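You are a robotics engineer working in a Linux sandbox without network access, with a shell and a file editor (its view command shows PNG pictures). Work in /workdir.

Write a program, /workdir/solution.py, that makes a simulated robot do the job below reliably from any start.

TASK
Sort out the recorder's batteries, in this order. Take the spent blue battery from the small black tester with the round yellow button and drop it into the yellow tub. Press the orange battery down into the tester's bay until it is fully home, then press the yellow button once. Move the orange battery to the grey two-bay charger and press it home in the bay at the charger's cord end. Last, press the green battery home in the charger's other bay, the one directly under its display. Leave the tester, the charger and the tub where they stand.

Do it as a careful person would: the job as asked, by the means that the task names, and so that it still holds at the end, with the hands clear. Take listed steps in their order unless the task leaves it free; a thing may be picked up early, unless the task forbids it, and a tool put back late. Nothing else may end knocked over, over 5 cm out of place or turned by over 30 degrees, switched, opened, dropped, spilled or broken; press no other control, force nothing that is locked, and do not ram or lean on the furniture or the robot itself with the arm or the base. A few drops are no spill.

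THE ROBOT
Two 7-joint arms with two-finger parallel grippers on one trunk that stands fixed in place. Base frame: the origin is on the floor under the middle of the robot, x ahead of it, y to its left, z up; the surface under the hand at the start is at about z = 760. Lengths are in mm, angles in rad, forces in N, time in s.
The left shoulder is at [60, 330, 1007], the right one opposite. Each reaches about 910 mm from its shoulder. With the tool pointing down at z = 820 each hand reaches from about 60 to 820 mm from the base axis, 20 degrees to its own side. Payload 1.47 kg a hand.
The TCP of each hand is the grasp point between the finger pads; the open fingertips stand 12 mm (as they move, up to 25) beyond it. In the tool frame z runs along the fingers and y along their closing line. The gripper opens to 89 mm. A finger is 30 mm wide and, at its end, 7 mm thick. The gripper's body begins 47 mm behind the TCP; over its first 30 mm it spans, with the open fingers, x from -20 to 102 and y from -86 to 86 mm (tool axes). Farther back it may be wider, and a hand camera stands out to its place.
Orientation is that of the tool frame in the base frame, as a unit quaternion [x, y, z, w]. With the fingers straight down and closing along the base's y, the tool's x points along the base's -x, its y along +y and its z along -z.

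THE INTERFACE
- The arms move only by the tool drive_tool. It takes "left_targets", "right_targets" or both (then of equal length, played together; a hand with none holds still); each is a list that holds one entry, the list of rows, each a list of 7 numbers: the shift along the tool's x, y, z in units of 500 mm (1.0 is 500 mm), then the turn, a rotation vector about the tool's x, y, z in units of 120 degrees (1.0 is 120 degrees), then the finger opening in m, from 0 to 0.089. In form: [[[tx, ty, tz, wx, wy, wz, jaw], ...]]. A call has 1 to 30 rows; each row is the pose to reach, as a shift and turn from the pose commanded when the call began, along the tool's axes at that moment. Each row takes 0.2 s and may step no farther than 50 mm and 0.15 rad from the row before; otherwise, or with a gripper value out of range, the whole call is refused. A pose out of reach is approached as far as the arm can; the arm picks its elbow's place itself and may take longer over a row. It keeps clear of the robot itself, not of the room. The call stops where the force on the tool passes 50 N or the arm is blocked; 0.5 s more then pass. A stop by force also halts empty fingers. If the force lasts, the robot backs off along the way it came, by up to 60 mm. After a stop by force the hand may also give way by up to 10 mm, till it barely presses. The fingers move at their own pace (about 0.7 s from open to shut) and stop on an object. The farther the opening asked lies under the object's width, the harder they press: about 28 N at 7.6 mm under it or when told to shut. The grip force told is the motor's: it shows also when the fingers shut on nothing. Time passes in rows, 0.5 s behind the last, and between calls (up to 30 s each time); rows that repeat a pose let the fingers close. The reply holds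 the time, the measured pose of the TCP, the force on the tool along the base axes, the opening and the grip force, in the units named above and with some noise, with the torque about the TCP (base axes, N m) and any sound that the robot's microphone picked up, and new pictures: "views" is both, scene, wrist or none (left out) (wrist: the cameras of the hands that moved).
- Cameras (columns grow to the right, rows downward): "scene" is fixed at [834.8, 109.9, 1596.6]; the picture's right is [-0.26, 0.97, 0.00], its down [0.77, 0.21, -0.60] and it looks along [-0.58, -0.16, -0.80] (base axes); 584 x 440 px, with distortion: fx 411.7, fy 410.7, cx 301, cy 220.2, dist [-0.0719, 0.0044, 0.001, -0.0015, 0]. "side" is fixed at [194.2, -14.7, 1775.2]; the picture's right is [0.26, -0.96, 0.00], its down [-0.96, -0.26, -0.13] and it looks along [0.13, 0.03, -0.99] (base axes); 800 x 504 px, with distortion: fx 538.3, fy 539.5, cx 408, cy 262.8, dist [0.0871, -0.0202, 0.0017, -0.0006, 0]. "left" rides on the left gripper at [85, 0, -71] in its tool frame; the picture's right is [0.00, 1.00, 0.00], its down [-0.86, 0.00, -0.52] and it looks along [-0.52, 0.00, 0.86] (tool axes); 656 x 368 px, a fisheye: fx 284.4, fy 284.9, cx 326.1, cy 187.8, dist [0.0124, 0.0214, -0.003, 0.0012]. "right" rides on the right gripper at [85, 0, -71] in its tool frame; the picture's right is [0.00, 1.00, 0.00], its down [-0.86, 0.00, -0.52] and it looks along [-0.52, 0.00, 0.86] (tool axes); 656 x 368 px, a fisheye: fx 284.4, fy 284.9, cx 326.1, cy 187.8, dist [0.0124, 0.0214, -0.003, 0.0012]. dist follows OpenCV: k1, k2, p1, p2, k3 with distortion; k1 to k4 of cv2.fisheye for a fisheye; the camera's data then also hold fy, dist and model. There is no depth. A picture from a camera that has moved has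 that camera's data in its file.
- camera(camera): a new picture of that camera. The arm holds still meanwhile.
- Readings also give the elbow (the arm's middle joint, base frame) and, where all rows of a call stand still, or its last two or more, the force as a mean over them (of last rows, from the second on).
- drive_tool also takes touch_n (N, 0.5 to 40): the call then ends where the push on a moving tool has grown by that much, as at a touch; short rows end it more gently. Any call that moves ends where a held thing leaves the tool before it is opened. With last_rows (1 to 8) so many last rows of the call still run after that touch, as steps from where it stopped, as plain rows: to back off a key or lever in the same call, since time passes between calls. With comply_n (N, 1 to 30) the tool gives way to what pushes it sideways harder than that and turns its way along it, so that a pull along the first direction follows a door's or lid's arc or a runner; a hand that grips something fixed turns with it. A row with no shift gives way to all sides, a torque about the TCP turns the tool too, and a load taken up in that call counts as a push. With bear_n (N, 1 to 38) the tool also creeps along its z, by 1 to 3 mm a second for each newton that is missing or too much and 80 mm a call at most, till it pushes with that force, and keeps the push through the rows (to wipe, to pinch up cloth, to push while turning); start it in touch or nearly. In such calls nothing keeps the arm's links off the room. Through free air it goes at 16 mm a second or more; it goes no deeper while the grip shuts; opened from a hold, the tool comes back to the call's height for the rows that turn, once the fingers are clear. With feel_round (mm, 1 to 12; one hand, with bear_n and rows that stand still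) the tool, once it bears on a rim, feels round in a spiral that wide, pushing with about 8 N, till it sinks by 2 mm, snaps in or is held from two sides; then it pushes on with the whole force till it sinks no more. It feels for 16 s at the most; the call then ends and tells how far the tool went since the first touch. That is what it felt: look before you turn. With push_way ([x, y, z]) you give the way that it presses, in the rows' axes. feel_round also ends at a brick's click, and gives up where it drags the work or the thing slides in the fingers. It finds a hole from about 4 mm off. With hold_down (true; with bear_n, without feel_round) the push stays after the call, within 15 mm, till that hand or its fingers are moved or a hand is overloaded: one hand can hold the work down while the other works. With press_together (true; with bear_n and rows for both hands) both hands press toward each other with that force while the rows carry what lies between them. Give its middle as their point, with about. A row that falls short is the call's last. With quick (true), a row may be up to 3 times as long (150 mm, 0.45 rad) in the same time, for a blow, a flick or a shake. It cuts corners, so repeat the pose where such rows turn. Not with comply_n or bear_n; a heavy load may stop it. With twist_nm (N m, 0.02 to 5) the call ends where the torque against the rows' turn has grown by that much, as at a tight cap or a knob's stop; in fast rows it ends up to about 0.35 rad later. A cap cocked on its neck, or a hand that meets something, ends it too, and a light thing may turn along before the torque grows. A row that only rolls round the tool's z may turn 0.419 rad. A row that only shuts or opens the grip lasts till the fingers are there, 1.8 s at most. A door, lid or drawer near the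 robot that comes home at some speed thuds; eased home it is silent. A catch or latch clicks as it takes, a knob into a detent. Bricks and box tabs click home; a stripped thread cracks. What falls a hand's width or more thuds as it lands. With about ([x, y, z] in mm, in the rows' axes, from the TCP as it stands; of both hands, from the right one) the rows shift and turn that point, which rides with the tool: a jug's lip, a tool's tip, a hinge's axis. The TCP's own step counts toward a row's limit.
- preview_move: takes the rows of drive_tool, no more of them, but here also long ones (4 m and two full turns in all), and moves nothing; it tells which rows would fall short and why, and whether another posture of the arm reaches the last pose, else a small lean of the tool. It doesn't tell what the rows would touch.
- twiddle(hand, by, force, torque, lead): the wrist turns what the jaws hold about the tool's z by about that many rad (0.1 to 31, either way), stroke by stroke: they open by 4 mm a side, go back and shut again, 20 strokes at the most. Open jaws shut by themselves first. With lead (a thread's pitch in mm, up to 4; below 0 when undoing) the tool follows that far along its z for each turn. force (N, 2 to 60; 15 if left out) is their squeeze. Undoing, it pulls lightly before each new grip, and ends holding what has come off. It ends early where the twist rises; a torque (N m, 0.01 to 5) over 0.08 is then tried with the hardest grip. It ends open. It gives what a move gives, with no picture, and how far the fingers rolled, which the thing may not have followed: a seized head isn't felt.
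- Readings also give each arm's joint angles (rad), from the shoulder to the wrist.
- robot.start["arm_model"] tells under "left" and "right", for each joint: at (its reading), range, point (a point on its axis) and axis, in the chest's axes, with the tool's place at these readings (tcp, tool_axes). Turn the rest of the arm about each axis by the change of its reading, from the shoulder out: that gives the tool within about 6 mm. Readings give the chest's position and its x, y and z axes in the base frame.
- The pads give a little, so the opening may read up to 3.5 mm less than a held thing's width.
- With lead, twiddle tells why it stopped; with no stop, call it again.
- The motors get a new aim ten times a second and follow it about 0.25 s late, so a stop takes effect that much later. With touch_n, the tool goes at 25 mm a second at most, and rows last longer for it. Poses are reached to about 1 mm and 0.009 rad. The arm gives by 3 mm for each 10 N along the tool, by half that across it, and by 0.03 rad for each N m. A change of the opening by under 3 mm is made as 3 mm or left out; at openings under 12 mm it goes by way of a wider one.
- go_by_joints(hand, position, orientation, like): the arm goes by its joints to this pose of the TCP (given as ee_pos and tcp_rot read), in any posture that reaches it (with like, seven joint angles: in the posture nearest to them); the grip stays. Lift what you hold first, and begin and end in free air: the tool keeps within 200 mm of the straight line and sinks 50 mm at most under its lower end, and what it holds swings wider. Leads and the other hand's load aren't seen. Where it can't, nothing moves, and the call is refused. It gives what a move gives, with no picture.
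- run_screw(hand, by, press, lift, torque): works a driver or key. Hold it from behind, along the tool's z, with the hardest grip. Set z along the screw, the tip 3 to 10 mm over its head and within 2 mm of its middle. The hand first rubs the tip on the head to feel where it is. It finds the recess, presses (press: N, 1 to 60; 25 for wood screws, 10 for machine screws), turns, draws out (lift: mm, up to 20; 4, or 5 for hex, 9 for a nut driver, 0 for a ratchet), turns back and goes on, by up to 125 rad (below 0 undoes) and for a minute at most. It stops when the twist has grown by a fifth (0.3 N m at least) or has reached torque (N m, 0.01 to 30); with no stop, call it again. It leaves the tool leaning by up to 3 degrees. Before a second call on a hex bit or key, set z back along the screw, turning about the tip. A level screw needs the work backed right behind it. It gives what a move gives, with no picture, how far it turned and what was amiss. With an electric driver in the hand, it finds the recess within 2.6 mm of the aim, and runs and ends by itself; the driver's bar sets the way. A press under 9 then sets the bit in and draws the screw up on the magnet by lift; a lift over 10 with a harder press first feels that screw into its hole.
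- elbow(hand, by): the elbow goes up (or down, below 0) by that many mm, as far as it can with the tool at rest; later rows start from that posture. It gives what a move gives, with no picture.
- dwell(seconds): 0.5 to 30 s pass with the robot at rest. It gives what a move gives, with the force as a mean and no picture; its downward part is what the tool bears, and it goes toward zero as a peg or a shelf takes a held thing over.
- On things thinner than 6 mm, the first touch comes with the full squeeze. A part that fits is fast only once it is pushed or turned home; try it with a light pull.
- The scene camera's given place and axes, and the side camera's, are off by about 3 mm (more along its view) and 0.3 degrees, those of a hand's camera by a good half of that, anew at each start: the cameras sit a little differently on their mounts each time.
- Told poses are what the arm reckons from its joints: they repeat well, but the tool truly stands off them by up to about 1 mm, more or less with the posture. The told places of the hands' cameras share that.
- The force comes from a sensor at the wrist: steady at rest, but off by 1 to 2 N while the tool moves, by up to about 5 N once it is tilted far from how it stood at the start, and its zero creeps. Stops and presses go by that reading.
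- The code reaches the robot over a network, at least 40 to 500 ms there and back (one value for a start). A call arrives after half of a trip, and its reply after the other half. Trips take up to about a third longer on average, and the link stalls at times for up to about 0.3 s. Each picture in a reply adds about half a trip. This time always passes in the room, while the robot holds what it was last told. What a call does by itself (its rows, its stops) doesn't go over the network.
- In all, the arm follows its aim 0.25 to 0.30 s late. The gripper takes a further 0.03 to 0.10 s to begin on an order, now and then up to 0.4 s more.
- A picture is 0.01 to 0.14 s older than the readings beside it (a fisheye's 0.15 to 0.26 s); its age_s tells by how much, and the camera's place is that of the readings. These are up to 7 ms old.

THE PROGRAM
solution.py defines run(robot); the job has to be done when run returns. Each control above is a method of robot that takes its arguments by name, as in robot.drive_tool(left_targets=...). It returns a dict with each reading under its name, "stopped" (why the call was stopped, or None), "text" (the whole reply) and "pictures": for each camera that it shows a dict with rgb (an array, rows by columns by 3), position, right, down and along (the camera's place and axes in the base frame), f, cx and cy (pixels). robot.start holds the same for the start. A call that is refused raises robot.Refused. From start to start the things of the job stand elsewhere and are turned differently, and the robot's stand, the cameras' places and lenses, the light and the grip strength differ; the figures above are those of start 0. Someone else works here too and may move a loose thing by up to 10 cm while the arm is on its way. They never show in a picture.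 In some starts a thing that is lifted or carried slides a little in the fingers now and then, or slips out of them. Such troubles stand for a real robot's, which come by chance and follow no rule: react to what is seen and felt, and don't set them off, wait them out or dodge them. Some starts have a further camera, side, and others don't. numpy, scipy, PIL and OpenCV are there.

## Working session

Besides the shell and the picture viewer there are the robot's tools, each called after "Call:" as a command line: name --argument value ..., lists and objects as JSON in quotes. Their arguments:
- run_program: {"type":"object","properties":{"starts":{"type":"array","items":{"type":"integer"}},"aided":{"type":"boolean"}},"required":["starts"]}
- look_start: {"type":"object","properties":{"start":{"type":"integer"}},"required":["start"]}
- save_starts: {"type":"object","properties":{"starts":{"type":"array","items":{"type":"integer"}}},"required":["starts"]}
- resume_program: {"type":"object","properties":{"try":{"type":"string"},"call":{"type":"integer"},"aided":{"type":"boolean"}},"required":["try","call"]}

Start 0 reads:
clock: 0.0
left_ee_pos: [366.0, 139.0, 1082.5]
left_tcp_rot: [0.0, 1.0, 0.0, 0.0]
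left_force: [0.0, 0.0, 0.0]
left_wrist_torque: [0.0, 0.0, 0.0]
left_width: 88.8
left_grasp_force: 0.1
left_joint angles: [0.724, -0.401, -0.133, 2.098, -0.052, 1.442, -2.532]
left_elbow: [15.0, 379.1, 1297.0]
right_ee_pos: [350.3, -174.7, 1146.0]
right_tcp_rot: [0.0, 1.0, -0.001, 0.0]
right_force: [0.0, 0.0, 0.0]
right_wrist_torque: [0.0, 0.0, 0.0]
right_width: 88.8
right_grasp_force: 0.0
right_joint angles: [1.134, -0.529, -0.435, 1.958, -0.215, 1.67, -2.409]
right_elbow: [35.0, -435.9, 1283.9]
chest position: [0.0, -0.0, 1007.1]
chest axes: [[1.0, 0.0, 0.0], [0.0, 1.0, 0.0], [0.0, 0.0, 1.0]]
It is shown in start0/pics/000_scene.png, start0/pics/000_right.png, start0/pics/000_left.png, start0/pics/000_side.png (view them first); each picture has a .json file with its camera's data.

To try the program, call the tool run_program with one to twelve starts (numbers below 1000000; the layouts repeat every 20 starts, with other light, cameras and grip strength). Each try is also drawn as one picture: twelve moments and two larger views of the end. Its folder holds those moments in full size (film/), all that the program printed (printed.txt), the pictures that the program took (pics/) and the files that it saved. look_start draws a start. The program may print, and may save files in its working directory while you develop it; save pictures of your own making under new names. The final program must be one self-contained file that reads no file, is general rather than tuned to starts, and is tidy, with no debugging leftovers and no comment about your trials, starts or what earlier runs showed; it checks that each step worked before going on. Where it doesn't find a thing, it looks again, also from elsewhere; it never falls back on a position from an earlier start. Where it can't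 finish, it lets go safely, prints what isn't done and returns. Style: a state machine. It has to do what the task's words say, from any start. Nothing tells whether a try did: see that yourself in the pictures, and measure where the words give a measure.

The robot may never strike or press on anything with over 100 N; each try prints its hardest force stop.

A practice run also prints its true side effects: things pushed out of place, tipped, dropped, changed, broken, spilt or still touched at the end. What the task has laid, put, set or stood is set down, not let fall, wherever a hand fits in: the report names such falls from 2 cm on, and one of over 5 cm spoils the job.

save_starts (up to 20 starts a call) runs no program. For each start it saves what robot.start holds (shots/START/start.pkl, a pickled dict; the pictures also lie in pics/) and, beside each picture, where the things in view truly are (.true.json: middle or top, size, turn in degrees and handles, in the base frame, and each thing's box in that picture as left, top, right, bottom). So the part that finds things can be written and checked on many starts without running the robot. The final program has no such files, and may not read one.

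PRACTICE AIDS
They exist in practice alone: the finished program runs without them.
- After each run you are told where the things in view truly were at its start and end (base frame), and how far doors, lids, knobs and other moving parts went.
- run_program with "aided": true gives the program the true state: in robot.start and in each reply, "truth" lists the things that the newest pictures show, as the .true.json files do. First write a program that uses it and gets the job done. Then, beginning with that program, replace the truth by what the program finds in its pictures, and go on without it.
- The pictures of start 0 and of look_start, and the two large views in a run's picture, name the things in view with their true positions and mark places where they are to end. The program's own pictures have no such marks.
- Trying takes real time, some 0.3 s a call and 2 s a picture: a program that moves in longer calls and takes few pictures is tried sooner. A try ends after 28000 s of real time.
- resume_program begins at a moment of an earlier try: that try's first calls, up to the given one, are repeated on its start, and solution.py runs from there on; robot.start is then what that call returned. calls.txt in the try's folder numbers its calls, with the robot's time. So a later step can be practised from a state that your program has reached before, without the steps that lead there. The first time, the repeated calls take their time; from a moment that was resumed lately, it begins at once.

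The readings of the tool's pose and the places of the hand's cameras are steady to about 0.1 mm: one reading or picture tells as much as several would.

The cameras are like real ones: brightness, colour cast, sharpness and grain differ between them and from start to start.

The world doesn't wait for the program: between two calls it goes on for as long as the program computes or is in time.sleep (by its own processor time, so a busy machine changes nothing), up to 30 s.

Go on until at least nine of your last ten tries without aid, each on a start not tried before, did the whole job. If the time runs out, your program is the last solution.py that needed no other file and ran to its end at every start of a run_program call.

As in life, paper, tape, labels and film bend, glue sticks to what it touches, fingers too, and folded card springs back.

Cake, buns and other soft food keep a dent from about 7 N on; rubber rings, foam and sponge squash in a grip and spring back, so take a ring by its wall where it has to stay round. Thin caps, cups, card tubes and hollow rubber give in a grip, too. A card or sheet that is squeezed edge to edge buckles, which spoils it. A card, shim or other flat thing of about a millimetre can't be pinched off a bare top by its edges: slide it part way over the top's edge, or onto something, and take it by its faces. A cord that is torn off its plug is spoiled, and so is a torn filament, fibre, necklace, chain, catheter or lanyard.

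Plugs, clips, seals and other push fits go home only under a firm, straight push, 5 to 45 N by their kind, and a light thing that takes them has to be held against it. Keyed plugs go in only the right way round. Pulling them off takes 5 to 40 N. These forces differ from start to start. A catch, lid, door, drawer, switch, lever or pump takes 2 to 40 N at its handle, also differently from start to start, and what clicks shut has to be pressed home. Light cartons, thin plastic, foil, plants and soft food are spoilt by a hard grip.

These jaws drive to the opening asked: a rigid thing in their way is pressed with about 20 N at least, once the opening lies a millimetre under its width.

```bash
cd /workdir; ls -laR . | head -50; cat start0/pics/*.json; nproc; free -g; python3 -c "import cv2, scipy, numpy; print(cv2.__version__, scipy.__version__, numpy.__version__)"; pip list 2>/dev/null
```

```text
.:
total 16
drwxr-xr-x  4 agent agent 4096 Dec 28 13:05 .
drwxr-xr-x 22 root  root  4096 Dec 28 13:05 ..
drwxr-xr-x  2 agent agent 4096 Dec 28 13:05 pics
drwxr-xr-x  3 agent agent 4096 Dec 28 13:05 start0

./pics:
total 8
drwxr-xr-x 2 agent agent 4096 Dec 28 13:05 .
drwxr-xr-x 4 agent agent 4096 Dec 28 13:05 ..

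./start0:
total 12
drwxr-xr-x 3 agent agent 4096 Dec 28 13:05 .
drwxr-xr-x 4 agent agent 4096 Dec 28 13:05 ..
drwxr-xr-x 2 agent agent 4096 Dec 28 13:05 pics

./start0/pics:
total 1576
drwxr-xr-x 2 agent agent   4096 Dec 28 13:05 .
drwxr-xr-x 3 agent agent   4096 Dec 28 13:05 ..
-rw-r--r-- 1 agent agent    267 Jan  1  1970 000_left.json
-rw-r--r-- 1 agent agent 353247 Jan  1  1970 000_left.png
-rw-r--r-- 1 agent agent    267 Jan  1  1970 000_right.json
-rw-r--r-- 1 agent agent 325668 Jan  1  1970 000_right.png
-rw-r--r-- 1 agent agent    273 Jan  1  1970 000_scene.json
-rw-r--r-- 1 agent agent 397175 Jan  1  1970 000_scene.png
-rw-r--r-- 1 agent agent    275 Jan  1  1970 000_side.json
-rw-r--r-- 1 agent agent 507266 Jan  1  1970 000_side.png
{"position": [281.3, 139.2, 1153.5], "right": [0.0014, 1.0, 0.0016], "down": [0.8558, -0.002, 0.5173], "along": [0.5173, 0.0007, -0.8558], "f": 284.4, "cx": 326.1, "cy": 187.8, "fy": 284.9, "dist": [0.0124, 0.0214, -0.003, 0.0012], "model": "fisheye", "age_s": 0.178}{"position": [265.1, -174.9, 1217.4], "right": [0.0012, 1.0, 0.0007], "down": [0.8559, -0.0014, 0.5172], "along": [0.5172, -0.0, -0.8559], "f": 284.4, "cx": 326.1, "cy": 187.8, "fy": 284.9, "dist": [0.0124, 0.0214, -0.003, 0.0012], "model": "fisheye", "age_s": 0.198}{"position": [834.8, 109.9, 1596.6], "right": [-0.2574, 0.9663, 0.0], "down": [0.7698, 0.2051, -0.6044], "along": [-0.584, -0.1556, -0.7967], "f": 411.7, "cx": 301.0, "cy": 220.2, "fy": 410.7, "dist": [-0.0719, 0.0044, 0.001, -0.0015, 0], "model": "radial", "age_s": 0.024}{"position": [194.2, -14.7, 1775.2], "right": [0.2633, -0.9647, 0.0], "down": [-0.9565, -0.2611, -0.1303], "along": [0.1257, 0.0343, -0.9915], "f": 538.3, "cx": 408.0, "cy": 262.8, "fy": 539.5, "dist": [0.0871, -0.0202, 0.0017, -0.0006, 0], "model":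 "radial", "age_s": 0.038}2
               total        used        free      shared  buff/cache   available
Mem:               3           0           3           0           0           3
Swap:              0           0           0
4.12.0 1.16.1 2.3.5
```

View /workdir/start0/pics/000_scene.png

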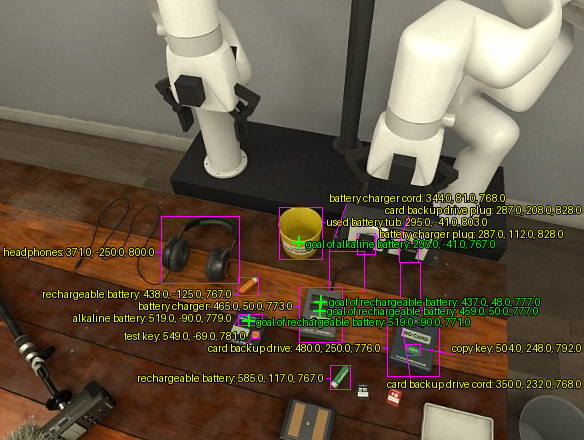

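View /workdir/start0/pics/000_right.png

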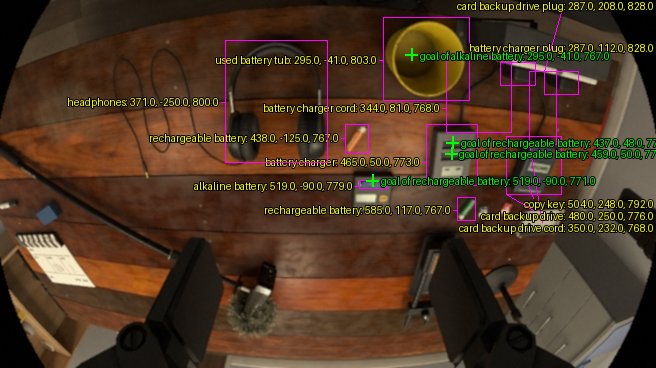

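View /workdir/start0/pics/000_left.png

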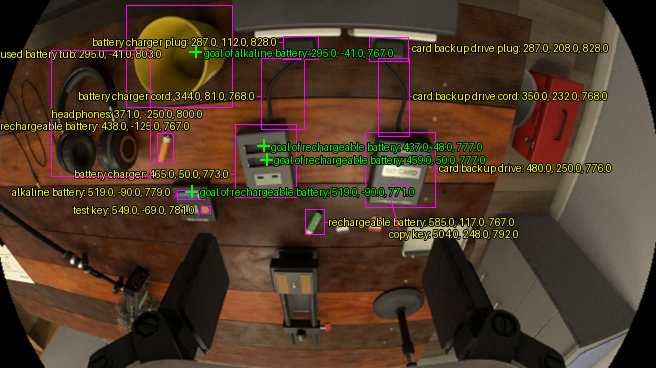

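View /workdir/start0/pics/000_side.png

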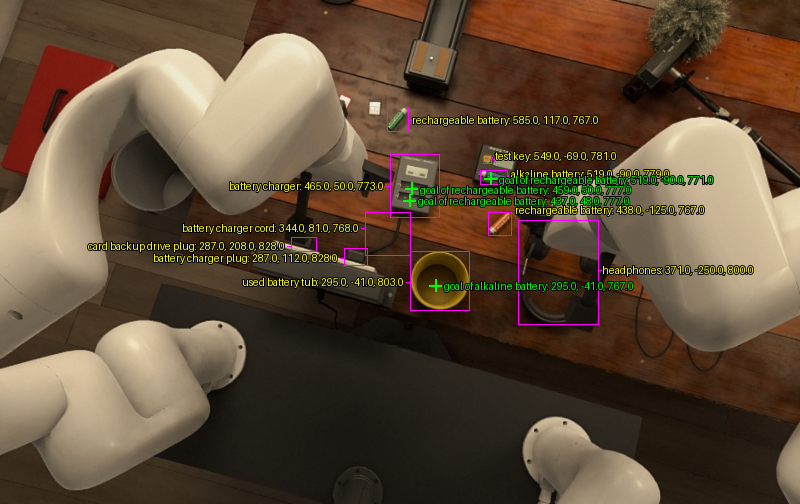

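Call:
save_starts --starts '[0,1,2,3,4,5,6,7,8,9,10,11,12,13,14,15,16,17,18,19]'

```text
shots/0: start.pkl, pics/000_scene.true.json, pics/000_right.true.json, pics/000_left.true.json, pics/000_side.true.json
shots/1: start.pkl, pics/000_scene.true.json, pics/000_right.true.json, pics/000_left.true.json, pics/000_side.true.json
shots/2: start.pkl, pics/000_scene.true.json, pics/000_right.true.json, pics/000_left.true.json, pics/000_side.true.json
shots/3: start.pkl, pics/000_scene.true.json, pics/000_right.true.json, pics/000_left.true.json, pics/000_side.true.json
shots/4: start.pkl, pics/000_scene.true.json, pics/000_right.true.json, pics/000_left.true.json, pics/000_side.true.json
shots/5: start.pkl, pics/000_scene.true.json, pics/000_right.true.json, pics/000_left.true.json, pics/000_side.true.json
shots/6: start.pkl, pics/000_scene.true.json, pics/000_right.true.json, pics/000_left.true.json, pics/000_side.true.json
shots/7: start.pkl, pics/000_scene.true.json, pics/000_right.true.json, pics/000_left.true.json, pics/000_side.true.json
shots/8: start.pkl, pics/000_scene.true.json, pics/000_right.true.json, pics/000_left.true.json, pics/000_side.true.json
shots/9: start.pkl, pics/000_scene.true.json, pics/000_right.true.json, pics/000_left.true.json, pics/000_side.true.json
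shots/10: start.pkl, pics/000_scene.true.json, pics/000_right.true.json, pics/000_left.true.json, pics/000_side.true.json
shots/11: start.pkl, pics/000_scene.true.json, pics/000_right.true.json, pics/000_left.true.json, pics/000_side.true.json
shots/12: start.pkl, pics/000_scene.true.json, pics/000_right.true.json, pics/000_left.true.json, pics/000_side.true.json
shots/13: start.pkl, pics/000_scene.true.json, pics/000_right.true.json, pics/000_left.true.json, pics/000_side.true.json
shots/14: start.pkl, pics/000_scene.true.json, pics/000_right.true.json, pics/000_left.true.json, pics/000_side.true.json
shots/15: start.pkl, pics/000_scene.true.json, pics/000_right.true.json, pics/000_left.true.json, pics/000_side.true.json
shots/16: start.pkl, pics/000_scene.true.json, pics/000_right.true.json, pics/000_left.true.json, pics/000_side.true.json
shots/17: start.pkl, pics/000_scene.true.json, pics/000_right.true.json, pics/000_left.true.json, pics/000_side.true.json
shots/18: start.pkl, pics/000_scene.true.json, pics/000_right.true.json, pics/000_left.true.json, pics/000_side.true.json
shots/19: start.pkl, pics/000_scene.true.json, pics/000_right.true.json, pics/000_left.true.json, pics/000_side.true.json
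```

```bash
cd /workdir; ls shots/0 shots/0/pics; cat shots/0/pics/000_scene.true.json; python3 -c "
import pickle
d=pickle.load(open('shots/0/start.pkl','rb'))
for k,v in d.items():
    if k=='pictures':
        for c,p in v.items(): print(c,{a:(b if a!='rgb' else b.shape) for a,b in p.items()})
    else: print(k,repr(v))
"
```

```text
shots/0:
pics
start.pkl

shots/0/pics:
000_left.json
000_left.png
000_left.true.json
000_right.json
000_right.png
000_right.true.json
000_scene.json
000_scene.png
000_scene.true.json
000_side.json
000_side.png
000_side.true.json
{"time_s": 0.0, "things": [{"name": "alkaline battery", "centre": [519.0, -90.0, 779.0], "size": [50.0, 14.0, 14.0], "yaw": 90.0, "tilt": 0, "foot_top_z": [771.0, 786.0], "box": [238, 314, 262, 325]}, {"name": "used battery tub", "centre": [295.0, -41.0, 803.0], "size": [100.0, 98.0, 85.0], "yaw": 96.0, "tilt": 0, "foot_top_z": [760.0, 845.0], "box": [279, 207, 322, 259]}, {"name": "rechargeable battery", "centre": [438.0, -125.0, 767.0], "size": [50.0, 14.0, 14.0], "yaw": 150.0, "tilt": 0, "foot_top_z": [760.0, 774.0], "box": [238, 277, 258, 295]}, {"name": "tester bay", "top": [519.0, -90.0, 771.0], "size": [52.0, 16.0], "yaw": 90.0}, {"name": "test key", "centre": [549.0, -69.0, 781.0], "handles": [[549.0, -69.0, 782.0]], "moves": "slides", "axis": [0.0, 0.0, -1.0], "now": -0.0, "shut_open": [0.0, 1.0], "box": [252, 331, 259, 338]}, {"name": "rear charger bay", "top": [437.0, 48.0, 777.0], "size": [52.0, 16.0], "yaw": 94.0}, {"name": "rechargeable battery", "centre": [585.0, 117.0, 767.0], "size": [50.0, 14.0, 14.0], "yaw": -24.0, "tilt": 0, "foot_top_z": [760.0, 774.0], "box": [330, 365, 350, 389]}, {"name": "front charger bay", "top": [459.0, 50.0, 777.0], "size": [52.0, 16.0], "yaw": 94.0}, {"name": "battery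 charger plug", "centre": [287.0, 112.0, 828.0], "size": [36.0, 40.0, 43.0], "yaw": 90.0, "tilt": 90, "foot_top_z": [808.0, 848.0], "box": [357, 233, 375, 254]}, {"name": "card backup drive plug", "centre": [287.0, 208.0, 828.0], "size": [36.0, 40.0, 43.0], "yaw": 90.0, "tilt": 90, "foot_top_z": [808.0, 848.0], "box": [399, 242, 418, 262]}, {"name": "battery charger cord", "centre": [344.0, 81.0, 768.0], "corners": [[294.0, 109.0, 785.0], [413.0, 46.0, 769.0], [413.0, 46.0, 769.0], [303.0, 114.0, 767.0]], "top_z": 798.0, "box": [329, 251, 364, 291]}, {"name": "card backup drive cord", "centre": [350.0, 232.0, 768.0], "corners": [[295.0, 211.0, 784.0], [299.0, 208.0, 771.0], [425.0, 255.0, 769.0], [425.0, 255.0, 769.0]], "top_z": 798.0, "box": [400, 262, 420, 315]}, {"name": "battery charger", "centre": [465.0, 50.0, 773.0], "size": [75.0, 105.0, 27.0], "yaw": 94.0, "tilt": 0, "foot_top_z": [760.0, 787.0], "box": [299, 287, 342, 342]}, {"name": "copy key", "centre": [504.0, 248.0, 792.0], "handles": [[504.0, 248.0, 793.0]], "moves": "slides", "axis": [0.0, 0.0, -1.0], "now": -0.0, "shut_open": [0.0, 1.0], "box": [406, 344, 420, 355]}, {"name": "card backup drive", "centre": [480.0, 250.0, 776.0], "size": [85.0, 110.0, 32.0], "yaw": 85.0, "tilt": 0, "foot_top_z": [760.0, 792.0], "box": [387, 310, 439, 376]}, {"name": "headphones", "centre": [371.0, -250.0, 800.0], "size": [152.0, 182.0, 79.0], "yaw": 90.0, "tilt": 0, "foot_top_z": [760.0, 839.0], "box": [161, 216, 239, 283]}]}stopped None
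text 'clock: 0.0\nleft_ee_pos: [366.0, 139.0, 1082.5]\nleft_tcp_rot: [0.0, 1.0, 0.0, 0.0]\nleft_force: [0.0, 0.0, 0.0]\nleft_wrist_torque: [0.0, 0.0, 0.0]\nleft_width: 88.8\nleft_grasp_force: 0.1\nleft_joint angles: [0.724, -0.401, -0.133, 2.098, -0.052, 1.442, -2.532]\nleft_elbow: [15.0, 379.1, 1297.0]\nright_ee_pos: [350.3, -174.7, 1146.0]\nright_tcp_rot: [0.0, 1.0, -0.001, 0.0]\nright_force: [0.0, 0.0, 0.0]\nright_wrist_torque: [0.0, 0.0, 0.0]\nright_width: 88.8\nright_grasp_force: 0.0\nright_joint angles: [1.134, -0.529, -0.435, 1.958, -0.215, 1.67, -2.409]\nright_elbow: [35.0, -435.9, 1283.9]\nchest position: [0.0, -0.0, 1007.1]\nchest axes: [[1.0, 0.0, 0.0], [0.0, 1.0, 0.0], [0.0, 0.0, 1.0]]'
clock 0.0
left_ee_pos [366.0, 139.0, 1082.5]
left_tcp_rot [0.0, 1.0, 0.0, 0.0]
left_force [0.0, 0.0, 0.0]
left_wrist_torque [0.0, 0.0, 0.0]
left_width 88.8
left_grasp_force 0.1
left_joint angles [0.724, -0.401, -0.133, 2.098, -0.052, 1.442, -2.532]
left_elbow [15.0, 379.1, 1297.0]
right_ee_pos [350.3, -174.7, 1146.0]
right_tcp_rot [0.0, 1.0, -0.001, 0.0]
right_force [0.0, 0.0, 0.0]
right_wrist_torque [0.0, 0.0, 0.0]
right_width 88.8
right_grasp_force 0.0
right_joint angles [1.134, -0.529, -0.435, 1.958, -0.215, 1.67, -2.409]
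right_elbow [35.0, -435.9, 1283.9]
chest position [0.0, -0.0, 1007.1]
chest axes [[1.0, 0.0, 0.0], [0.0, 1.0, 0.0], [0.0, 0.0, 1.0]]
scene {'position': array([ 834.8,  109.9, 1596.6]), 'right': array([-0.2574,  0.9663,  0.    ]), 'down': array([ 0.7698,  0.2051, -0.6044]), 'along': array([-0.584 , -0.1556, -0.7967]), 'f': 411.7, 'cx': 301.0, 'cy': 220.2, 'fy': 410.7, 'dist': array([-0.0719,  0.0044,  0.001 , -0.0015,  0.    ]), 'model': 'radial', 'age_s': 0.024, 'rgb': (440, 584, 3)}
right {'position': array([ 265.1, -174.9, 1217.4]), 'right': array([1.2e-03, 1.0e+00, 7.0e-04]), 'down': array([ 0.8559, -0.0014,  0.5172]), 'along': array([ 0.5172, -0.    , -0.8559]), 'f': 284.4, 'cx': 326.1, 'cy': 187.8, 'fy': 284.9, 'dist': array([ 0.0124,  0.0214, -0.003 ,  0.0012]), 'model': 'fisheye', 'age_s': 0.198, 'rgb': (368, 656, 3)}
left {'position': array([ 281.3,  139.2, 1153.5]), 'right': array([0.0014, 1.    , 0.0016]), 'down': array([ 0.8558, -0.002 ,  0.5173]), 'along': array([ 5.173e-01,  7.000e-04, -8.558e-01]), 'f': 284.4, 'cx': 326.1, 'cy': 187.8, 'fy': 284.9, 'dist': array([ 0.0124,  0.0214, -0.003 ,  0.0012]), 'model': 'fisheye', 'age_s': 0.178, 'rgb': (368, 656, 3)}
side {'position': array([ 194.2,  -14.7, 1775.2]), 'right': array([ 0.2633, -0.9647,  0.    ]), 'down': array([-0.9565, -0.2611, -0.1303]), 'along': array([ 0.1257,  0.0343, -0.9915]), 'f': 538.3, 'cx': 408.0, 'cy': 262.8, 'fy': 539.5, 'dist': array([ 0.0871, -0.0202,  0.0017, -0.0006,  0.    ]), 'model': 'radial', 'age_s': 0.038, 'rgb': (504, 800, 3)}
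arm_model {'left': {'at': [0.72414, -0.40108, -0.13177, 2.09876, -0.05184, 1.44112, -2.5323], 'range': [[-3.05433, 3.05433], [-2.02458, 2.05949], [-3.05433, 3.05433], [-0.05236, 3.15905], [-3.05433, 3.05433], [-1.65806, 3.10669], [-3.05433, 3.05433]], 'point': [[60.0, 330.0, 0.0], [60.0, 330.0, 0.0], [-25.7, 405.8, 269.8], [14.8, 379.2, 290.1], [303.8, 182.4, 322.5], [303.8, 182.4, 322.5], [366.1, 138.9, 225.4]], 'axis': [[0.0, 0.0, -1.0], [0.6625, 0.7491, 0.0], [0.2924, -0.2586, -0.9207], [0.5661, 0.8227, -0.0513], [-0.8131, 0.5676, 0.1295], [0.5724, 0.82, 0.0], [0.0002, -0.0001, 1.0]], 'slides': [False, False, False, False, False, False, False], 'tcp': [366.1, 138.9, 75.7], 'tool_axes': [[-1.0, 0.0001, 0.0002], [0.0001, 1.0, 0.0001], [-0.0002, 0.0001, -1.0]]}, 'right': {'at': [1.13534, -0.52849, -0.43459, 1.95756, -0.21555, 1.66958, -2.40873], 'range': [[-3.05433, 3.05433], [-2.02458, 2.05949], [-3.05433, 3.05433], [-0.05236, 3.15905], [-3.05433, 3.05433], [-1.65806, 3.10669], [-3.05433, 3.05433]], 'point': [[60.0, -330.0, 0.0], [60.0, -330.0, 0.0], [-2.3, -463.9, 253.0], [35.1, -436.0, 277.0], [294.0, -225.2, 385.9], [294.0, -225.2, 385.9], [350.5, -174.5, 288.8]], 'axis': [[0.0, 0.0, 1.0], [-0.9067, 0.4219, 0.0], [-0.2127, -0.4571, 0.8636], [-0.669, 0.7123, 0.2122], [0.7398, 0.6657, 0.0978], [-0.6689, 0.7434, -0.0006], [-0.0002, -0.001, -1.0]], 'slides': [False, False, False, False, False, False, False], 'tcp': [350.4, -174.6, 139.0], 'tool_axes': [[-1.0, 0.0001, 0.0002], [0.0001, 1.0, -0.001], [-0.0002, -0.001, -1.0]]}}
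```

```bash
cd /workdir; cat > summ.py <<'E'
import json,pickle,glob,numpy as np
for s in range(20):
    d=pickle.load(open(f'shots/{s}/start.pkl','rb'))
    print('==',s,list(d['pictures']),d['left_ee_pos'],d['right_ee_pos'],d['left_tcp_rot'],d['chest position'],np.round(d['pictures']['scene']['position']), d['pictures']['scene']['rgb'].shape,d['pictures']['left']['rgb'].shape,d['pictures']['left']['f'],d['pictures']['left']['model'])
    seen=[]
    for f in glob.glob(f'shots/{s}/pics/*.true.json'):
        for t in json.load(open(f))['things']:
            t.pop('box',None)
            if t not in seen: seen.append(t)
    for t in seen:
        if 'cord' in t['name'] or 'plug' in t['name'] or 'copy' in t['name']: continue
        print('   ',t['name'],t.get('centre',t.get('top')),t.get('size'),t.get('yaw'),t.get('foot_top_z'))
E
python3 summ.py
```

```text
== 0 ['scene', 'right', 'left', 'side'] [366.0, 139.0, 1082.5] [350.3, -174.7, 1146.0] [0.0, 1.0, 0.0, 0.0] [0.0, -0.0, 1007.1] [ 835.  110. 1597.] (440, 584, 3) (368, 656, 3) 284.4 fisheye
    alkaline battery [519.0, -90.0, 779.0] [50.0, 14.0, 14.0] 90.0 [771.0, 786.0]
    used battery tub [295.0, -41.0, 803.0] [100.0, 98.0, 85.0] 96.0 [760.0, 845.0]
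    rechargeable battery [438.0, -125.0, 767.0] [50.0, 14.0, 14.0] 150.0 [760.0, 774.0]
    tester bay [519.0, -90.0, 771.0] [52.0, 16.0] 90.0 None
    test key [549.0, -69.0, 781.0] None None None
    rear charger bay [437.0, 48.0, 777.0] [52.0, 16.0] 94.0 None
    rechargeable battery [585.0, 117.0, 767.0] [50.0, 14.0, 14.0] -24.0 [760.0, 774.0]
    front charger bay [459.0, 50.0, 777.0] [52.0, 16.0] 94.0 None
    battery charger [465.0, 50.0, 773.0] [75.0, 105.0, 27.0] 94.0 [760.0, 787.0]
    card backup drive [480.0, 250.0, 776.0] [85.0, 110.0, 32.0] 85.0 [760.0, 792.0]
    headphones [371.0, -250.0, 800.0] [152.0, 182.0, 79.0] 90.0 [760.0, 839.0]
== 1 ['scene', 'right', 'left', 'side'] [384.2, 78.7, 1136.5] [429.4, -317.5, 1068.8] [-0.002, 1.0, 0.0, 0.0] [0.2, 0.1, 1007.1] [ 771.  -12. 1597.] (440, 584, 3) (368, 656, 3) 284.4 fisheye
    alkaline battery [519.0, -190.0, 779.0] [50.0, 14.0, 14.0] 90.0 [771.0, 786.0]
    used battery tub [324.0, -133.0, 803.0] [100.0, 98.0, 85.0] 103.0 [760.0, 845.0]
    rechargeable battery [421.0, -221.0, 767.0] [50.0, 14.0, 14.0] 49.0 [760.0, 774.0]
    tester bay [519.0, -190.0, 771.0] [52.0, 16.0] 90.0 None
    test key [549.0, -169.0, 781.0] None None None
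    rear charger bay [437.0, -52.0, 777.0] [52.0, 16.0] 94.0 None
    rechargeable battery [524.0, 20.0, 767.0] [50.0, 14.0, 14.0] 20.0 [760.0, 774.0]
    front charger bay [459.0, -50.0, 777.0] [52.0, 16.0] 94.0 None
    headphones [371.0, -350.0, 800.0] [152.0, 182.0, 79.0] 90.0 [760.0, 839.0]
    battery tester [540.0, -190.0, 770.0] [72.0, 75.0, 21.0] 90.0 [760.0, 781.0]
    card backup drive [480.0, 150.0, 776.0] [85.0, 110.0, 32.0] 85.0 [760.0, 792.0]
== 2 ['scene', 'right', 'left', 'side'] [462.3, 20.0, 1121.9] [368.7, -361.4, 1096.7] [0.001, 1.0, 0.0, 0.0] [-0.1, -0.2, 1007.0] [ 823. -828. 1711.] (440, 584, 3) (368, 656, 3) 284.4 fisheye
    alkaline battery [469.0, -190.0, 779.0] [50.0, 14.0, 14.0] 90.0 [771.0, 786.0]
    used battery tub [261.0, -136.0, 803.0] [100.0, 98.0, 85.0] -121.0 [760.0, 845.0]
    rechargeable battery [390.0, -242.0, 767.0] [50.0, 14.0, 14.0] -28.0 [760.0, 774.0]
    tester bay [469.0, -190.0, 771.0] [52.0, 16.0] 90.0 None
    test key [499.0, -169.0, 781.0] None None None
    rear charger bay [387.0, -52.0, 777.0] [52.0, 16.0] 94.0 None
    rechargeable battery [469.0, 31.0, 767.0] [50.0, 14.0, 14.0] -80.0 [760.0, 774.0]
    front charger bay [409.0, -50.0, 777.0] [52.0, 16.0] 94.0 None
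    headphones [321.0, -350.0, 800.0] [152.0, 182.0, 79.0] 90.0 [760.0, 839.0]
    battery charger [415.0, -50.0, 773.0] [75.0, 105.0, 27.0] 94.0 [760.0, 787.0]
    card backup drive [430.0, 150.0, 776.0] [85.0, 110.0, 32.0] 85.0 [760.0, 792.0]
    memory card [549.0, 67.0, 761.0] [24.0, 2.0, 32.0] 102.0 [760.0, 762.0]
    memory card [544.0, 128.0, 761.0] [24.0, 2.0, 32.0] 81.0 [760.0, 762.0]
== 3 ['scene', 'right', 'left', 'side'] [367.9, 136.1, 1089.4] [321.5, -223.3, 1165.8] [-0.001, 1.0, -0.001, 0.001] [-0.2, 0.0, 1007.0] [1094.  154. 1467.] (440, 584, 3) (368, 656, 3) 284.4 fisheye
    alkaline battery [569.0, -140.0, 779.0] [50.0, 14.0, 14.0] 90.0 [771.0, 786.0]
    used battery tub [354.0, -149.0, 803.0] [100.0, 98.0, 85.0] -165.0 [760.0, 845.0]
    rechargeable battery [484.0, -91.0, 767.0] [50.0, 14.0, 14.0] -6.0 [760.0, 774.0]
    tester bay [569.0, -140.0, 771.0] [52.0, 16.0] 90.0 None
    test key [599.0, -119.0, 781.0] None None None
    rear charger bay [487.0, -2.0, 777.0] [52.0, 16.0] 94.0 None
    rechargeable battery [718.0, 120.0, 767.0] [50.0, 14.0, 14.0] 8.0 [760.0, 774.0]
    front charger bay [509.0, 0.0, 777.0] [52.0, 16.0] 94.0 None
    card backup drive [530.0, 200.0, 776.0] [85.0, 110.0, 32.0] 85.0 [760.0, 792.0]
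    battery charger [515.0, 0.0, 773.0] [75.0, 105.0, 27.0] 94.0 [760.0, 787.0]
    headphones [421.0, -300.0, 800.0] [152.0, 182.0, 79.0] 90.0 [760.0, 839.0]
== 4 ['scene', 'right', 'left', 'side'] [384.4, 74.1, 1070.9] [341.8, -191.3, 1140.0] [-0.002, 1.0, 0.0, 0.001] [-0.2, -0.1, 1007.2] [ 786.  194. 1490.] (440, 584, 3) (368, 656, 3) 284.4 fisheye
    alkaline battery [469.0, -140.0, 779.0] [50.0, 14.0, 14.0] 90.0 [771.0, 786.0]
    used battery tub [240.0, -134.0, 803.0] [100.0, 98.0, 85.0] -40.0 [760.0, 845.0]
    rechargeable battery [350.0, -109.0, 767.0] [50.0, 14.0, 14.0] 131.0 [760.0, 774.0]
    tester bay [469.0, -140.0, 771.0] [52.0, 16.0] 90.0 None
    test key [499.0, -119.0, 781.0] None None None
    rear charger bay [387.0, -2.0, 777.0] [52.0, 16.0] 94.0 None
    rechargeable battery [456.0, 100.0, 767.0] [50.0, 14.0, 14.0] -174.0 [760.0, 774.0]
    front charger bay [409.0, 0.0, 777.0] [52.0, 16.0] 94.0 None
    battery charger [415.0, 0.0, 773.0] [75.0, 105.0, 27.0] 94.0 [760.0, 787.0]
    card backup drive [430.0, 200.0, 776.0] [85.0, 110.0, 32.0] 85.0 [760.0, 792.0]
    memory card [549.0, 117.0, 761.0] [24.0, 2.0, 32.0] 102.0 [760.0, 762.0]
== 5 ['scene', 'right', 'left', 'side'] [387.2, 58.4, 1071.4] [384.4, -257.4, 1073.5] [-0.001, 1.0, -0.001, 0.0] [-0.0, -0.0, 1007.1] [ 863. -110. 1575.] (440, 584, 3) (368, 656, 3) 284.4 fisheye
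    alkaline battery [519.0, -140.0, 779.0] [50.0, 14.0, 14.0] 90.0 [771.0, 786.0]
    used battery tub [276.0, -147.0, 803.0] [100.0, 98.0, 85.0] 167.0 [760.0, 845.0]
    rechargeable battery [394.0, -148.0, 767.0] [50.0, 14.0, 14.0] 27.0 [760.0, 774.0]
    tester bay [519.0, -140.0, 771.0] [52.0, 16.0] 90.0 None
    test key [549.0, -119.0, 781.0] None None None
    rear charger bay [437.0, -2.0, 777.0] [52.0, 16.0] 94.0 None
    rechargeable battery [585.0, 44.0, 767.0] [50.0, 14.0, 14.0] 66.0 [760.0, 774.0]
    front charger bay [459.0, 0.0, 777.0] [52.0, 16.0] 94.0 None
    headphones [371.0, -300.0, 800.0] [152.0, 182.0, 79.0] 90.0 [760.0, 839.0]
    battery charger [465.0, 0.0, 773.0] [75.0, 105.0, 27.0] 94.0 [760.0, 787.0]
    card backup drive [480.0, 200.0, 776.0] [85.0, 110.0, 32.0] 85.0 [760.0, 792.0]
== 6 ['scene', 'right', 'left', 'side'] [318.0, 36.9, 1147.0] [329.2, -212.4, 1146.9] [0.0, 1.0, 0.0, 0.0] [-0.1, 0.1, 1007.3] [ 945. -143. 1417.] (440, 584, 3) (368, 656, 3) 284.4 fisheye
    alkaline battery [519.0, -190.0, 779.0] [50.0, 14.0, 14.0] 90.0 [771.0, 786.0]
    used battery tub [300.0, -127.0, 803.0] [100.0, 98.0, 85.0] -77.0 [760.0, 845.0]
    rechargeable battery [394.0, -212.0, 767.0] [50.0, 14.0, 14.0] 1.0 [760.0, 774.0]
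    tester bay [519.0, -190.0, 771.0] [52.0, 16.0] 90.0 None
    test key [549.0, -169.0, 781.0] None None None
    rear charger bay [437.0, -52.0, 777.0] [52.0, 16.0] 94.0 None
    rechargeable battery [486.0, 61.0, 767.0] [50.0, 14.0, 14.0] -97.0 [760.0, 774.0]
    front charger bay [459.0, -50.0, 777.0] [52.0, 16.0] 94.0 None
    headphones [371.0, -350.0, 800.0] [152.0, 182.0, 79.0] 90.0 [760.0, 839.0]
    battery charger [465.0, -50.0, 773.0] [75.0, 105.0, 27.0] 94.0 [760.0, 787.0]
    card backup drive [480.0, 150.0, 776.0] [85.0, 110.0, 32.0] 85.0 [760.0, 792.0]
== 7 ['scene', 'right', 'left', 'side'] [429.3, 172.7, 1059.6] [425.5, -181.2, 1083.0] [0.0, 1.0, 0.0, 0.0] [0.1, -0.0, 1007.0] [1049.  110. 1540.] (440, 584, 3) (368, 656, 3) 284.4 fisheye
    alkaline battery [569.0, -90.0, 779.0] [50.0, 14.0, 14.0] 90.0 [771.0, 786.0]
    used battery tub [372.0, -52.0, 803.0] [100.0, 98.0, 85.0] 110.0 [760.0, 845.0]
    rechargeable battery [462.0, -57.0, 767.0] [50.0, 14.0, 14.0] 89.0 [760.0, 774.0]
    tester bay [569.0, -90.0, 771.0] [52.0, 16.0] 90.0 None
    test key [599.0, -69.0, 781.0] None None None
    rear charger bay [487.0, 48.0, 777.0] [52.0, 16.0] 94.0 None
    rechargeable battery [701.0, 217.0, 767.0] [50.0, 14.0, 14.0] 33.0 [760.0, 774.0]
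    front charger bay [509.0, 50.0, 777.0] [52.0, 16.0] 94.0 None
    headphones [421.0, -250.0, 800.0] [152.0, 182.0, 79.0] 90.0 [760.0, 839.0]
    card backup drive [530.0, 250.0, 776.0] [85.0, 110.0, 32.0] 85.0 [760.0, 792.0]
    battery charger [515.0, 50.0, 773.0] [75.0, 105.0, 27.0] 94.0 [760.0, 787.0]
== 8 ['scene', 'right', 'left', 'side'] [420.3, 193.8, 1088.4] [367.6, -135.3, 1106.2] [-0.001, 1.0, 0.0, 0.0] [0.1, -0.0, 1007.0] [ 758. -307. 1545.] (440, 584, 3) (368, 656, 3) 284.4 fisheye
    alkaline battery [519.0, -90.0, 779.0] [50.0, 14.0, 14.0] 90.0 [771.0, 786.0]
    used battery tub [338.0, -71.0, 803.0] [100.0, 98.0, 85.0] -107.0 [760.0, 845.0]
    rechargeable battery [448.0, -60.0, 767.0] [50.0, 14.0, 14.0] 149.0 [760.0, 774.0]
    tester bay [519.0, -90.0, 771.0] [52.0, 16.0] 90.0 None
    test key [549.0, -69.0, 781.0] None None None
    rear charger bay [437.0, 48.0, 777.0] [52.0, 16.0] 94.0 None
    rechargeable battery [576.0, 122.0, 767.0] [50.0, 14.0, 14.0] -25.0 [760.0, 774.0]
    front charger bay [459.0, 50.0, 777.0] [52.0, 16.0] 94.0 None
    card backup drive [480.0, 250.0, 776.0] [85.0, 110.0, 32.0] 85.0 [760.0, 792.0]
    headphones [371.0, -250.0, 800.0] [152.0, 182.0, 79.0] 90.0 [760.0, 839.0]
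    battery charger [465.0, 50.0, 773.0] [75.0, 105.0, 27.0] 94.0 [760.0, 787.0]
== 9 ['scene', 'right', 'left', 'side'] [371.2, 123.3, 1085.0] [459.4, -190.1, 1068.7] [-0.001, 1.0, 0.0, -0.001] [0.1, 0.1, 1006.9] [ 780. -235. 1623.] (440, 584, 3) (368, 656, 3) 284.4 fisheye
    alkaline battery [519.0, -90.0, 779.0] [50.0, 14.0, 14.0] 90.0 [771.0, 786.0]
    used battery tub [295.0, -24.0, 803.0] [100.0, 98.0, 85.0] -62.0 [760.0, 845.0]
    rechargeable battery [424.0, -41.0, 767.0] [50.0, 14.0, 14.0] 72.0 [760.0, 774.0]
    tester bay [519.0, -90.0, 771.0] [52.0, 16.0] 90.0 None
    test key [549.0, -69.0, 781.0] None None None
    rear charger bay [437.0, 48.0, 777.0] [52.0, 16.0] 94.0 None
    rechargeable battery [609.0, 95.0, 767.0] [50.0, 14.0, 14.0] -83.0 [760.0, 774.0]
    front charger bay [459.0, 50.0, 777.0] [52.0, 16.0] 94.0 None
    headphones [371.0, -250.0, 800.0] [152.0, 182.0, 79.0] 90.0 [760.0, 839.0]
    battery tester [540.0, -90.0, 770.0] [72.0, 75.0, 21.0] 90.0 [760.0, 781.0]
    battery charger [465.0, 50.0, 773.0] [75.0, 105.0, 27.0] 94.0 [760.0, 787.0]
== 10 ['scene', 'right', 'left', 'side'] [377.3, 105.5, 1130.9] [396.3, -239.7, 1090.7] [-0.001, 1.0, 0.0, 0.001] [0.1, -0.0, 1007.1] [ 889. -442. 1862.] (440, 584, 3) (368, 656, 3) 284.4 fisheye
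    alkaline battery [519.0, -140.0, 779.0] [50.0, 14.0, 14.0] 90.0 [771.0, 786.0]
    used battery tub [313.0, -121.0, 803.0] [100.0, 98.0, 85.0] -65.0 [760.0, 845.0]
    rechargeable battery [432.0, -81.0, 767.0] [50.0, 14.0, 14.0] 42.0 [760.0, 774.0]
    tester bay [519.0, -140.0, 771.0] [52.0, 16.0] 90.0 None
    test key [549.0, -119.0, 781.0] None None None
    rear charger bay [437.0, -2.0, 777.0] [52.0, 16.0] 94.0 None
    rechargeable battery [492.0, 115.0, 767.0] [50.0, 14.0, 14.0] 171.0 [760.0, 774.0]
    front charger bay [459.0, 0.0, 777.0] [52.0, 16.0] 94.0 None
    headphones [371.0, -300.0, 800.0] [152.0, 182.0, 79.0] 90.0 [760.0, 839.0]
    battery tester [540.0, -140.0, 770.0] [72.0, 75.0, 21.0] 90.0 [760.0, 781.0]
    card backup drive [480.0, 200.0, 776.0] [85.0, 110.0, 32.0] 85.0 [760.0, 792.0]
== 11 ['scene', 'right', 'left', 'side'] [384.4, 73.7, 1096.9] [384.6, -257.0, 1111.4] [0.0, 1.0, 0.0, 0.0] [-0.0, -0.0, 1007.0] [ 826. -481. 1449.] (440, 584, 3) (368, 656, 3) 284.4 fisheye
    alkaline battery [519.0, -140.0, 779.0] [50.0, 14.0, 14.0] 90.0 [771.0, 786.0]
    used battery tub [287.0, -161.0, 803.0] [100.0, 98.0, 85.0] 91.0 [760.0, 845.0]
    rechargeable battery [394.0, -139.0, 767.0] [50.0, 14.0, 14.0] 102.0 [760.0, 774.0]
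    tester bay [519.0, -140.0, 771.0] [52.0, 16.0] 90.0 None
    test key [549.0, -119.0, 781.0] None None None
    rear charger bay [437.0, -2.0, 777.0] [52.0, 16.0] 94.0 None
    rechargeable battery [548.0, 120.0, 767.0] [50.0, 14.0, 14.0] 21.0 [760.0, 774.0]
    front charger bay [459.0, 0.0, 777.0] [52.0, 16.0] 94.0 None
    headphones [371.0, -300.0, 800.0] [152.0, 182.0, 79.0] 90.0 [760.0, 839.0]
    battery charger [465.0, 0.0, 773.0] [75.0, 105.0, 27.0] 94.0 [760.0, 787.0]
    card backup drive [480.0, 200.0, 776.0] [85.0, 110.0, 32.0] 85.0 [760.0, 792.0]
== 12 ['scene', 'right', 'left', 'side'] [373.7, 115.8, 1077.0] [349.5, -176.8, 1154.5] [0.0, 1.0, 0.0, 0.0] [0.1, 0.0, 1007.0] [ 936. -232. 1426.] (440, 584, 3) (368, 656, 3) 284.4 fisheye
    alkaline battery [519.0, -140.0, 779.0] [50.0, 14.0, 14.0] 90.0 [771.0, 786.0]
    used battery tub [329.0, -82.0, 803.0] [100.0, 98.0, 85.0] -72.0 [760.0, 845.0]
    rechargeable battery [450.0, -133.0, 767.0] [50.0, 14.0, 14.0] -125.0 [760.0, 774.0]
    tester bay [519.0, -140.0, 771.0] [52.0, 16.0] 90.0 None
    test key [549.0, -119.0, 781.0] None None None
    rear charger bay [437.0, -2.0, 777.0] [52.0, 16.0] 94.0 None
    rechargeable battery [569.0, 56.0, 767.0] [50.0, 14.0, 14.0] -44.0 [760.0, 774.0]
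    front charger bay [459.0, 0.0, 777.0] [52.0, 16.0] 94.0 None
    card backup drive [480.0, 200.0, 776.0] [85.0, 110.0, 32.0] 85.0 [760.0, 792.0]
    battery charger [465.0, 0.0, 773.0] [75.0, 105.0, 27.0] 94.0 [760.0, 787.0]
    headphones [371.0, -300.0, 800.0] [152.0, 182.0, 79.0] 90.0 [760.0, 839.0]
== 13 ['scene', 'right', 'left', 'side'] [389.6, 40.5, 1100.7] [316.8, -231.0, 1149.1] [-0.001, 1.0, 0.0, 0.0] [0.1, 0.0, 1006.8] [ 680.  405. 1426.] (440, 584, 3) (368, 656, 3) 284.4 fisheye
    alkaline battery [469.0, -190.0, 779.0] [50.0, 14.0, 14.0] 90.0 [771.0, 786.0]
    used battery tub [232.0, -146.0, 803.0] [100.0, 98.0, 85.0] 76.0 [760.0, 845.0]
    rechargeable battery [349.0, -170.0, 767.0] [50.0, 14.0, 14.0] 133.0 [760.0, 774.0]
    tester bay [469.0, -190.0, 771.0] [52.0, 16.0] 90.0 None
    test key [499.0, -169.0, 781.0] None None None
    rear charger bay [387.0, -52.0, 777.0] [52.0, 16.0] 94.0 None
    rechargeable battery [467.0, 64.0, 767.0] [50.0, 14.0, 14.0] -123.0 [760.0, 774.0]
    front charger bay [409.0, -50.0, 777.0] [52.0, 16.0] 94.0 None
    battery charger [415.0, -50.0, 773.0] [75.0, 105.0, 27.0] 94.0 [760.0, 787.0]
    card backup drive [430.0, 150.0, 776.0] [85.0, 110.0, 32.0] 85.0 [760.0, 792.0]
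    headphones [321.0, -350.0, 800.0] [152.0, 182.0, 79.0] 90.0 [760.0, 839.0]
== 14 ['scene', 'right', 'left', 'side'] [319.6, 23.7, 1143.1] [349.0, -304.6, 1137.5] [-0.001, 1.0, -0.001, 0.001] [0.0, -0.1, 1007.0] [ 850. -106. 1564.] (440, 584, 3) (368, 656, 3) 284.4 fisheye
    alkaline battery [469.0, -190.0, 779.0] [50.0, 14.0, 14.0] 90.0 [771.0, 786.0]
    used battery tub [284.0, -160.0, 803.0] [100.0, 98.0, 85.0] 5.0 [760.0, 845.0]
    rechargeable battery [381.0, -224.0, 767.0] [50.0, 14.0, 14.0] 13.0 [760.0, 774.0]
    tester bay [469.0, -190.0, 771.0] [52.0, 16.0] 90.0 None
    test key [499.0, -169.0, 781.0] None None None
    rear charger bay [387.0, -52.0, 777.0] [52.0, 16.0] 94.0 None
    rechargeable battery [562.0, 2.0, 767.0] [50.0, 14.0, 14.0] 103.0 [760.0, 774.0]
    front charger bay [409.0, -50.0, 777.0] [52.0, 16.0] 94.0 None
    headphones [321.0, -350.0, 800.0] [152.0, 182.0, 79.0] 90.0 [760.0, 839.0]
    battery charger [415.0, -50.0, 773.0] [75.0, 105.0, 27.0] 94.0 [760.0, 787.0]
    card backup drive [430.0, 150.0, 776.0] [85.0, 110.0, 32.0] 85.0 [760.0, 792.0]
== 15 ['scene', 'right', 'left', 'side'] [375.4, 110.5, 1069.0] [382.9, -260.2, 1089.2] [-0.002, 1.0, -0.001, 0.0] [0.0, -0.1, 1007.0] [1071. -196. 1848.] (440, 584, 3) (368, 656, 3) 284.4 fisheye
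    alkaline battery [519.0, -140.0, 779.0] [50.0, 14.0, 14.0] 90.0 [771.0, 786.0]
    used battery tub [279.0, -79.0, 803.0] [100.0, 98.0, 85.0] -144.0 [760.0, 845.0]
    rechargeable battery [379.0, -71.0, 767.0] [50.0, 14.0, 14.0] -65.0 [760.0, 774.0]
    tester bay [519.0, -140.0, 771.0] [52.0, 16.0] 90.0 None
    test key [549.0, -119.0, 781.0] None None None
    rear charger bay [437.0, -2.0, 777.0] [52.0, 16.0] 94.0 None
    rechargeable battery [568.0, 60.0, 767.0] [50.0, 14.0, 14.0] 7.0 [760.0, 774.0]
    front charger bay [459.0, 0.0, 777.0] [52.0, 16.0] 94.0 None
    headphones [371.0, -300.0, 800.0] [152.0, 182.0, 79.0] 90.0 [760.0, 839.0]
    card backup drive [480.0, 200.0, 776.0] [85.0, 110.0, 32.0] 85.0 [760.0, 792.0]
    battery charger [465.0, 0.0, 773.0] [75.0, 105.0, 27.0] 94.0 [760.0, 787.0]
== 16 ['scene', 'right', 'left', 'side'] [384.0, 74.1, 1091.2] [337.2, -200.2, 1114.5] [0.0, 1.0, 0.0, 0.0] [0.1, 0.0, 1007.0] [ 704. -516. 1570.] (440, 584, 3) (368, 656, 3) 284.4 fisheye
    alkaline battery [569.0, -140.0, 779.0] [50.0, 14.0, 14.0] 90.0 [771.0, 786.0]
    used battery tub [339.0, -127.0, 803.0] [100.0, 98.0, 85.0] -88.0 [760.0, 845.0]
    rechargeable battery [494.0, -155.0, 767.0] [50.0, 14.0, 14.0] 4.0 [760.0, 774.0]
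    tester bay [569.0, -140.0, 771.0] [52.0, 16.0] 90.0 None
    test key [599.0, -119.0, 781.0] None None None
    rear charger bay [487.0, -2.0, 777.0] [52.0, 16.0] 94.0 None
    rechargeable battery [685.0, 178.0, 767.0] [50.0, 14.0, 14.0] -48.0 [760.0, 774.0]
    front charger bay [509.0, 0.0, 777.0] [52.0, 16.0] 94.0 None
    battery charger [515.0, 0.0, 773.0] [75.0, 105.0, 27.0] 94.0 [760.0, 787.0]
    headphones [421.0, -300.0, 800.0] [152.0, 182.0, 79.0] 90.0 [760.0, 839.0]
    card backup drive [530.0, 200.0, 776.0] [85.0, 110.0, 32.0] 85.0 [760.0, 792.0]
== 17 ['scene', 'right', 'left', 'side'] [449.4, 110.4, 1056.4] [403.2, -227.6, 1087.4] [0.001, 1.0, -0.001, 0.001] [0.1, 0.0, 1006.8] [ 556. -647. 1448.] (440, 584, 3) (368, 656, 3) 284.4 fisheye
    alkaline battery [519.0, -140.0, 779.0] [50.0, 14.0, 14.0] 90.0 [771.0, 786.0]
    used battery tub [316.0, -135.0, 803.0] [100.0, 98.0, 85.0] 155.0 [760.0, 845.0]
    rechargeable battery [441.0, -94.0, 767.0] [50.0, 14.0, 14.0] -47.0 [760.0, 774.0]
    tester bay [519.0, -140.0, 771.0] [52.0, 16.0] 90.0 None
    test key [549.0, -119.0, 781.0] None None None
    rear charger bay [437.0, -2.0, 777.0] [52.0, 16.0] 94.0 None
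    rechargeable battery [565.0, 47.0, 767.0] [50.0, 14.0, 14.0] -12.0 [760.0, 774.0]
    front charger bay [459.0, 0.0, 777.0] [52.0, 16.0] 94.0 None
    card backup drive [480.0, 200.0, 776.0] [85.0, 110.0, 32.0] 85.0 [760.0, 792.0]
    headphones [371.0, -300.0, 800.0] [152.0, 182.0, 79.0] 90.0 [760.0, 839.0]
    battery charger [465.0, 0.0, 773.0] [75.0, 105.0, 27.0] 94.0 [760.0, 787.0]
== 18 ['scene', 'right', 'left', 'side'] [371.1, 123.7, 1103.2] [365.4, -140.7, 1147.2] [0.0, 1.0, 0.0, 0.0] [-0.2, -0.2, 1007.0] [ 613.  721. 1376.] (440, 584, 3) (368, 656, 3) 284.4 fisheye
    alkaline battery [469.0, -90.0, 779.0] [50.0, 14.0, 14.0] 90.0 [771.0, 786.0]
    used battery tub [276.0, -86.0, 803.0] [100.0, 98.0, 85.0] 155.0 [760.0, 845.0]
    rechargeable battery [397.0, -92.0, 767.0] [50.0, 14.0, 14.0] -55.0 [760.0, 774.0]
    tester bay [469.0, -90.0, 771.0] [52.0, 16.0] 90.0 None
    test key [499.0, -69.0, 781.0] None None None
    rear charger bay [387.0, 48.0, 777.0] [52.0, 16.0] 94.0 None
    rechargeable battery [590.0, 230.0, 767.0] [50.0, 14.0, 14.0] -74.0 [760.0, 774.0]
    front charger bay [409.0, 50.0, 777.0] [52.0, 16.0] 94.0 None
    battery charger [415.0, 50.0, 773.0] [75.0, 105.0, 27.0] 94.0 [760.0, 787.0]
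    card backup drive [430.0, 250.0, 776.0] [85.0, 110.0, 32.0] 85.0 [760.0, 792.0]
    headphones [321.0, -250.0, 800.0] [152.0, 182.0, 79.0] 90.0 [760.0, 839.0]
== 19 ['scene', 'right', 'left', 'side'] [318.1, 42.3, 1166.4] [326.4, -217.2, 1160.3] [-0.002, 1.0, -0.003, 0.0] [-0.0, 0.1, 1007.2] [1037.   44. 1358.] (440, 584, 3) (368, 656, 3) 284.4 fisheye
    alkaline battery [519.0, -140.0, 779.0] [50.0, 14.0, 14.0] 90.0 [771.0, 786.0]
    used battery tub [273.0, -77.0, 803.0] [100.0, 98.0, 85.0] -76.0 [760.0, 845.0]
    rechargeable battery [327.0, -170.0, 767.0] [50.0, 14.0, 14.0] -169.0 [760.0, 774.0]
    tester bay [519.0, -140.0, 771.0] [52.0, 16.0] 90.0 None
    test key [549.0, -119.0, 781.0] None None None
    rear charger bay [437.0, -2.0, 777.0] [52.0, 16.0] 94.0 None
    rechargeable battery [594.0, 29.0, 767.0] [50.0, 14.0, 14.0] 1.0 [760.0, 774.0]
    front charger bay [459.0, 0.0, 777.0] [52.0, 16.0] 94.0 None
    headphones [371.0, -300.0, 800.0] [152.0, 182.0, 79.0] 90.0 [760.0, 839.0]
    battery charger [465.0, 0.0, 773.0] [75.0, 105.0, 27.0] 94.0 [760.0, 787.0]
```

```bash
cd /workdir; mkdir -p v; python3 -c "
import cv2,numpy as np
for k in range(0,20,6):
    ims=[cv2.resize(cv2.imread(f'shots/{s}/pics/000_scene.png'),(584,440)) for s in range(k,min(k+6,20))]
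    while len(ims)<6: ims.append(ims[0]*0)
    cv2.imwrite(f'v/scene{k}.png',np.vstack([np.hstack(ims[:3]),np.hstack(ims[3:])]))
"
```

```text
(no output)
```

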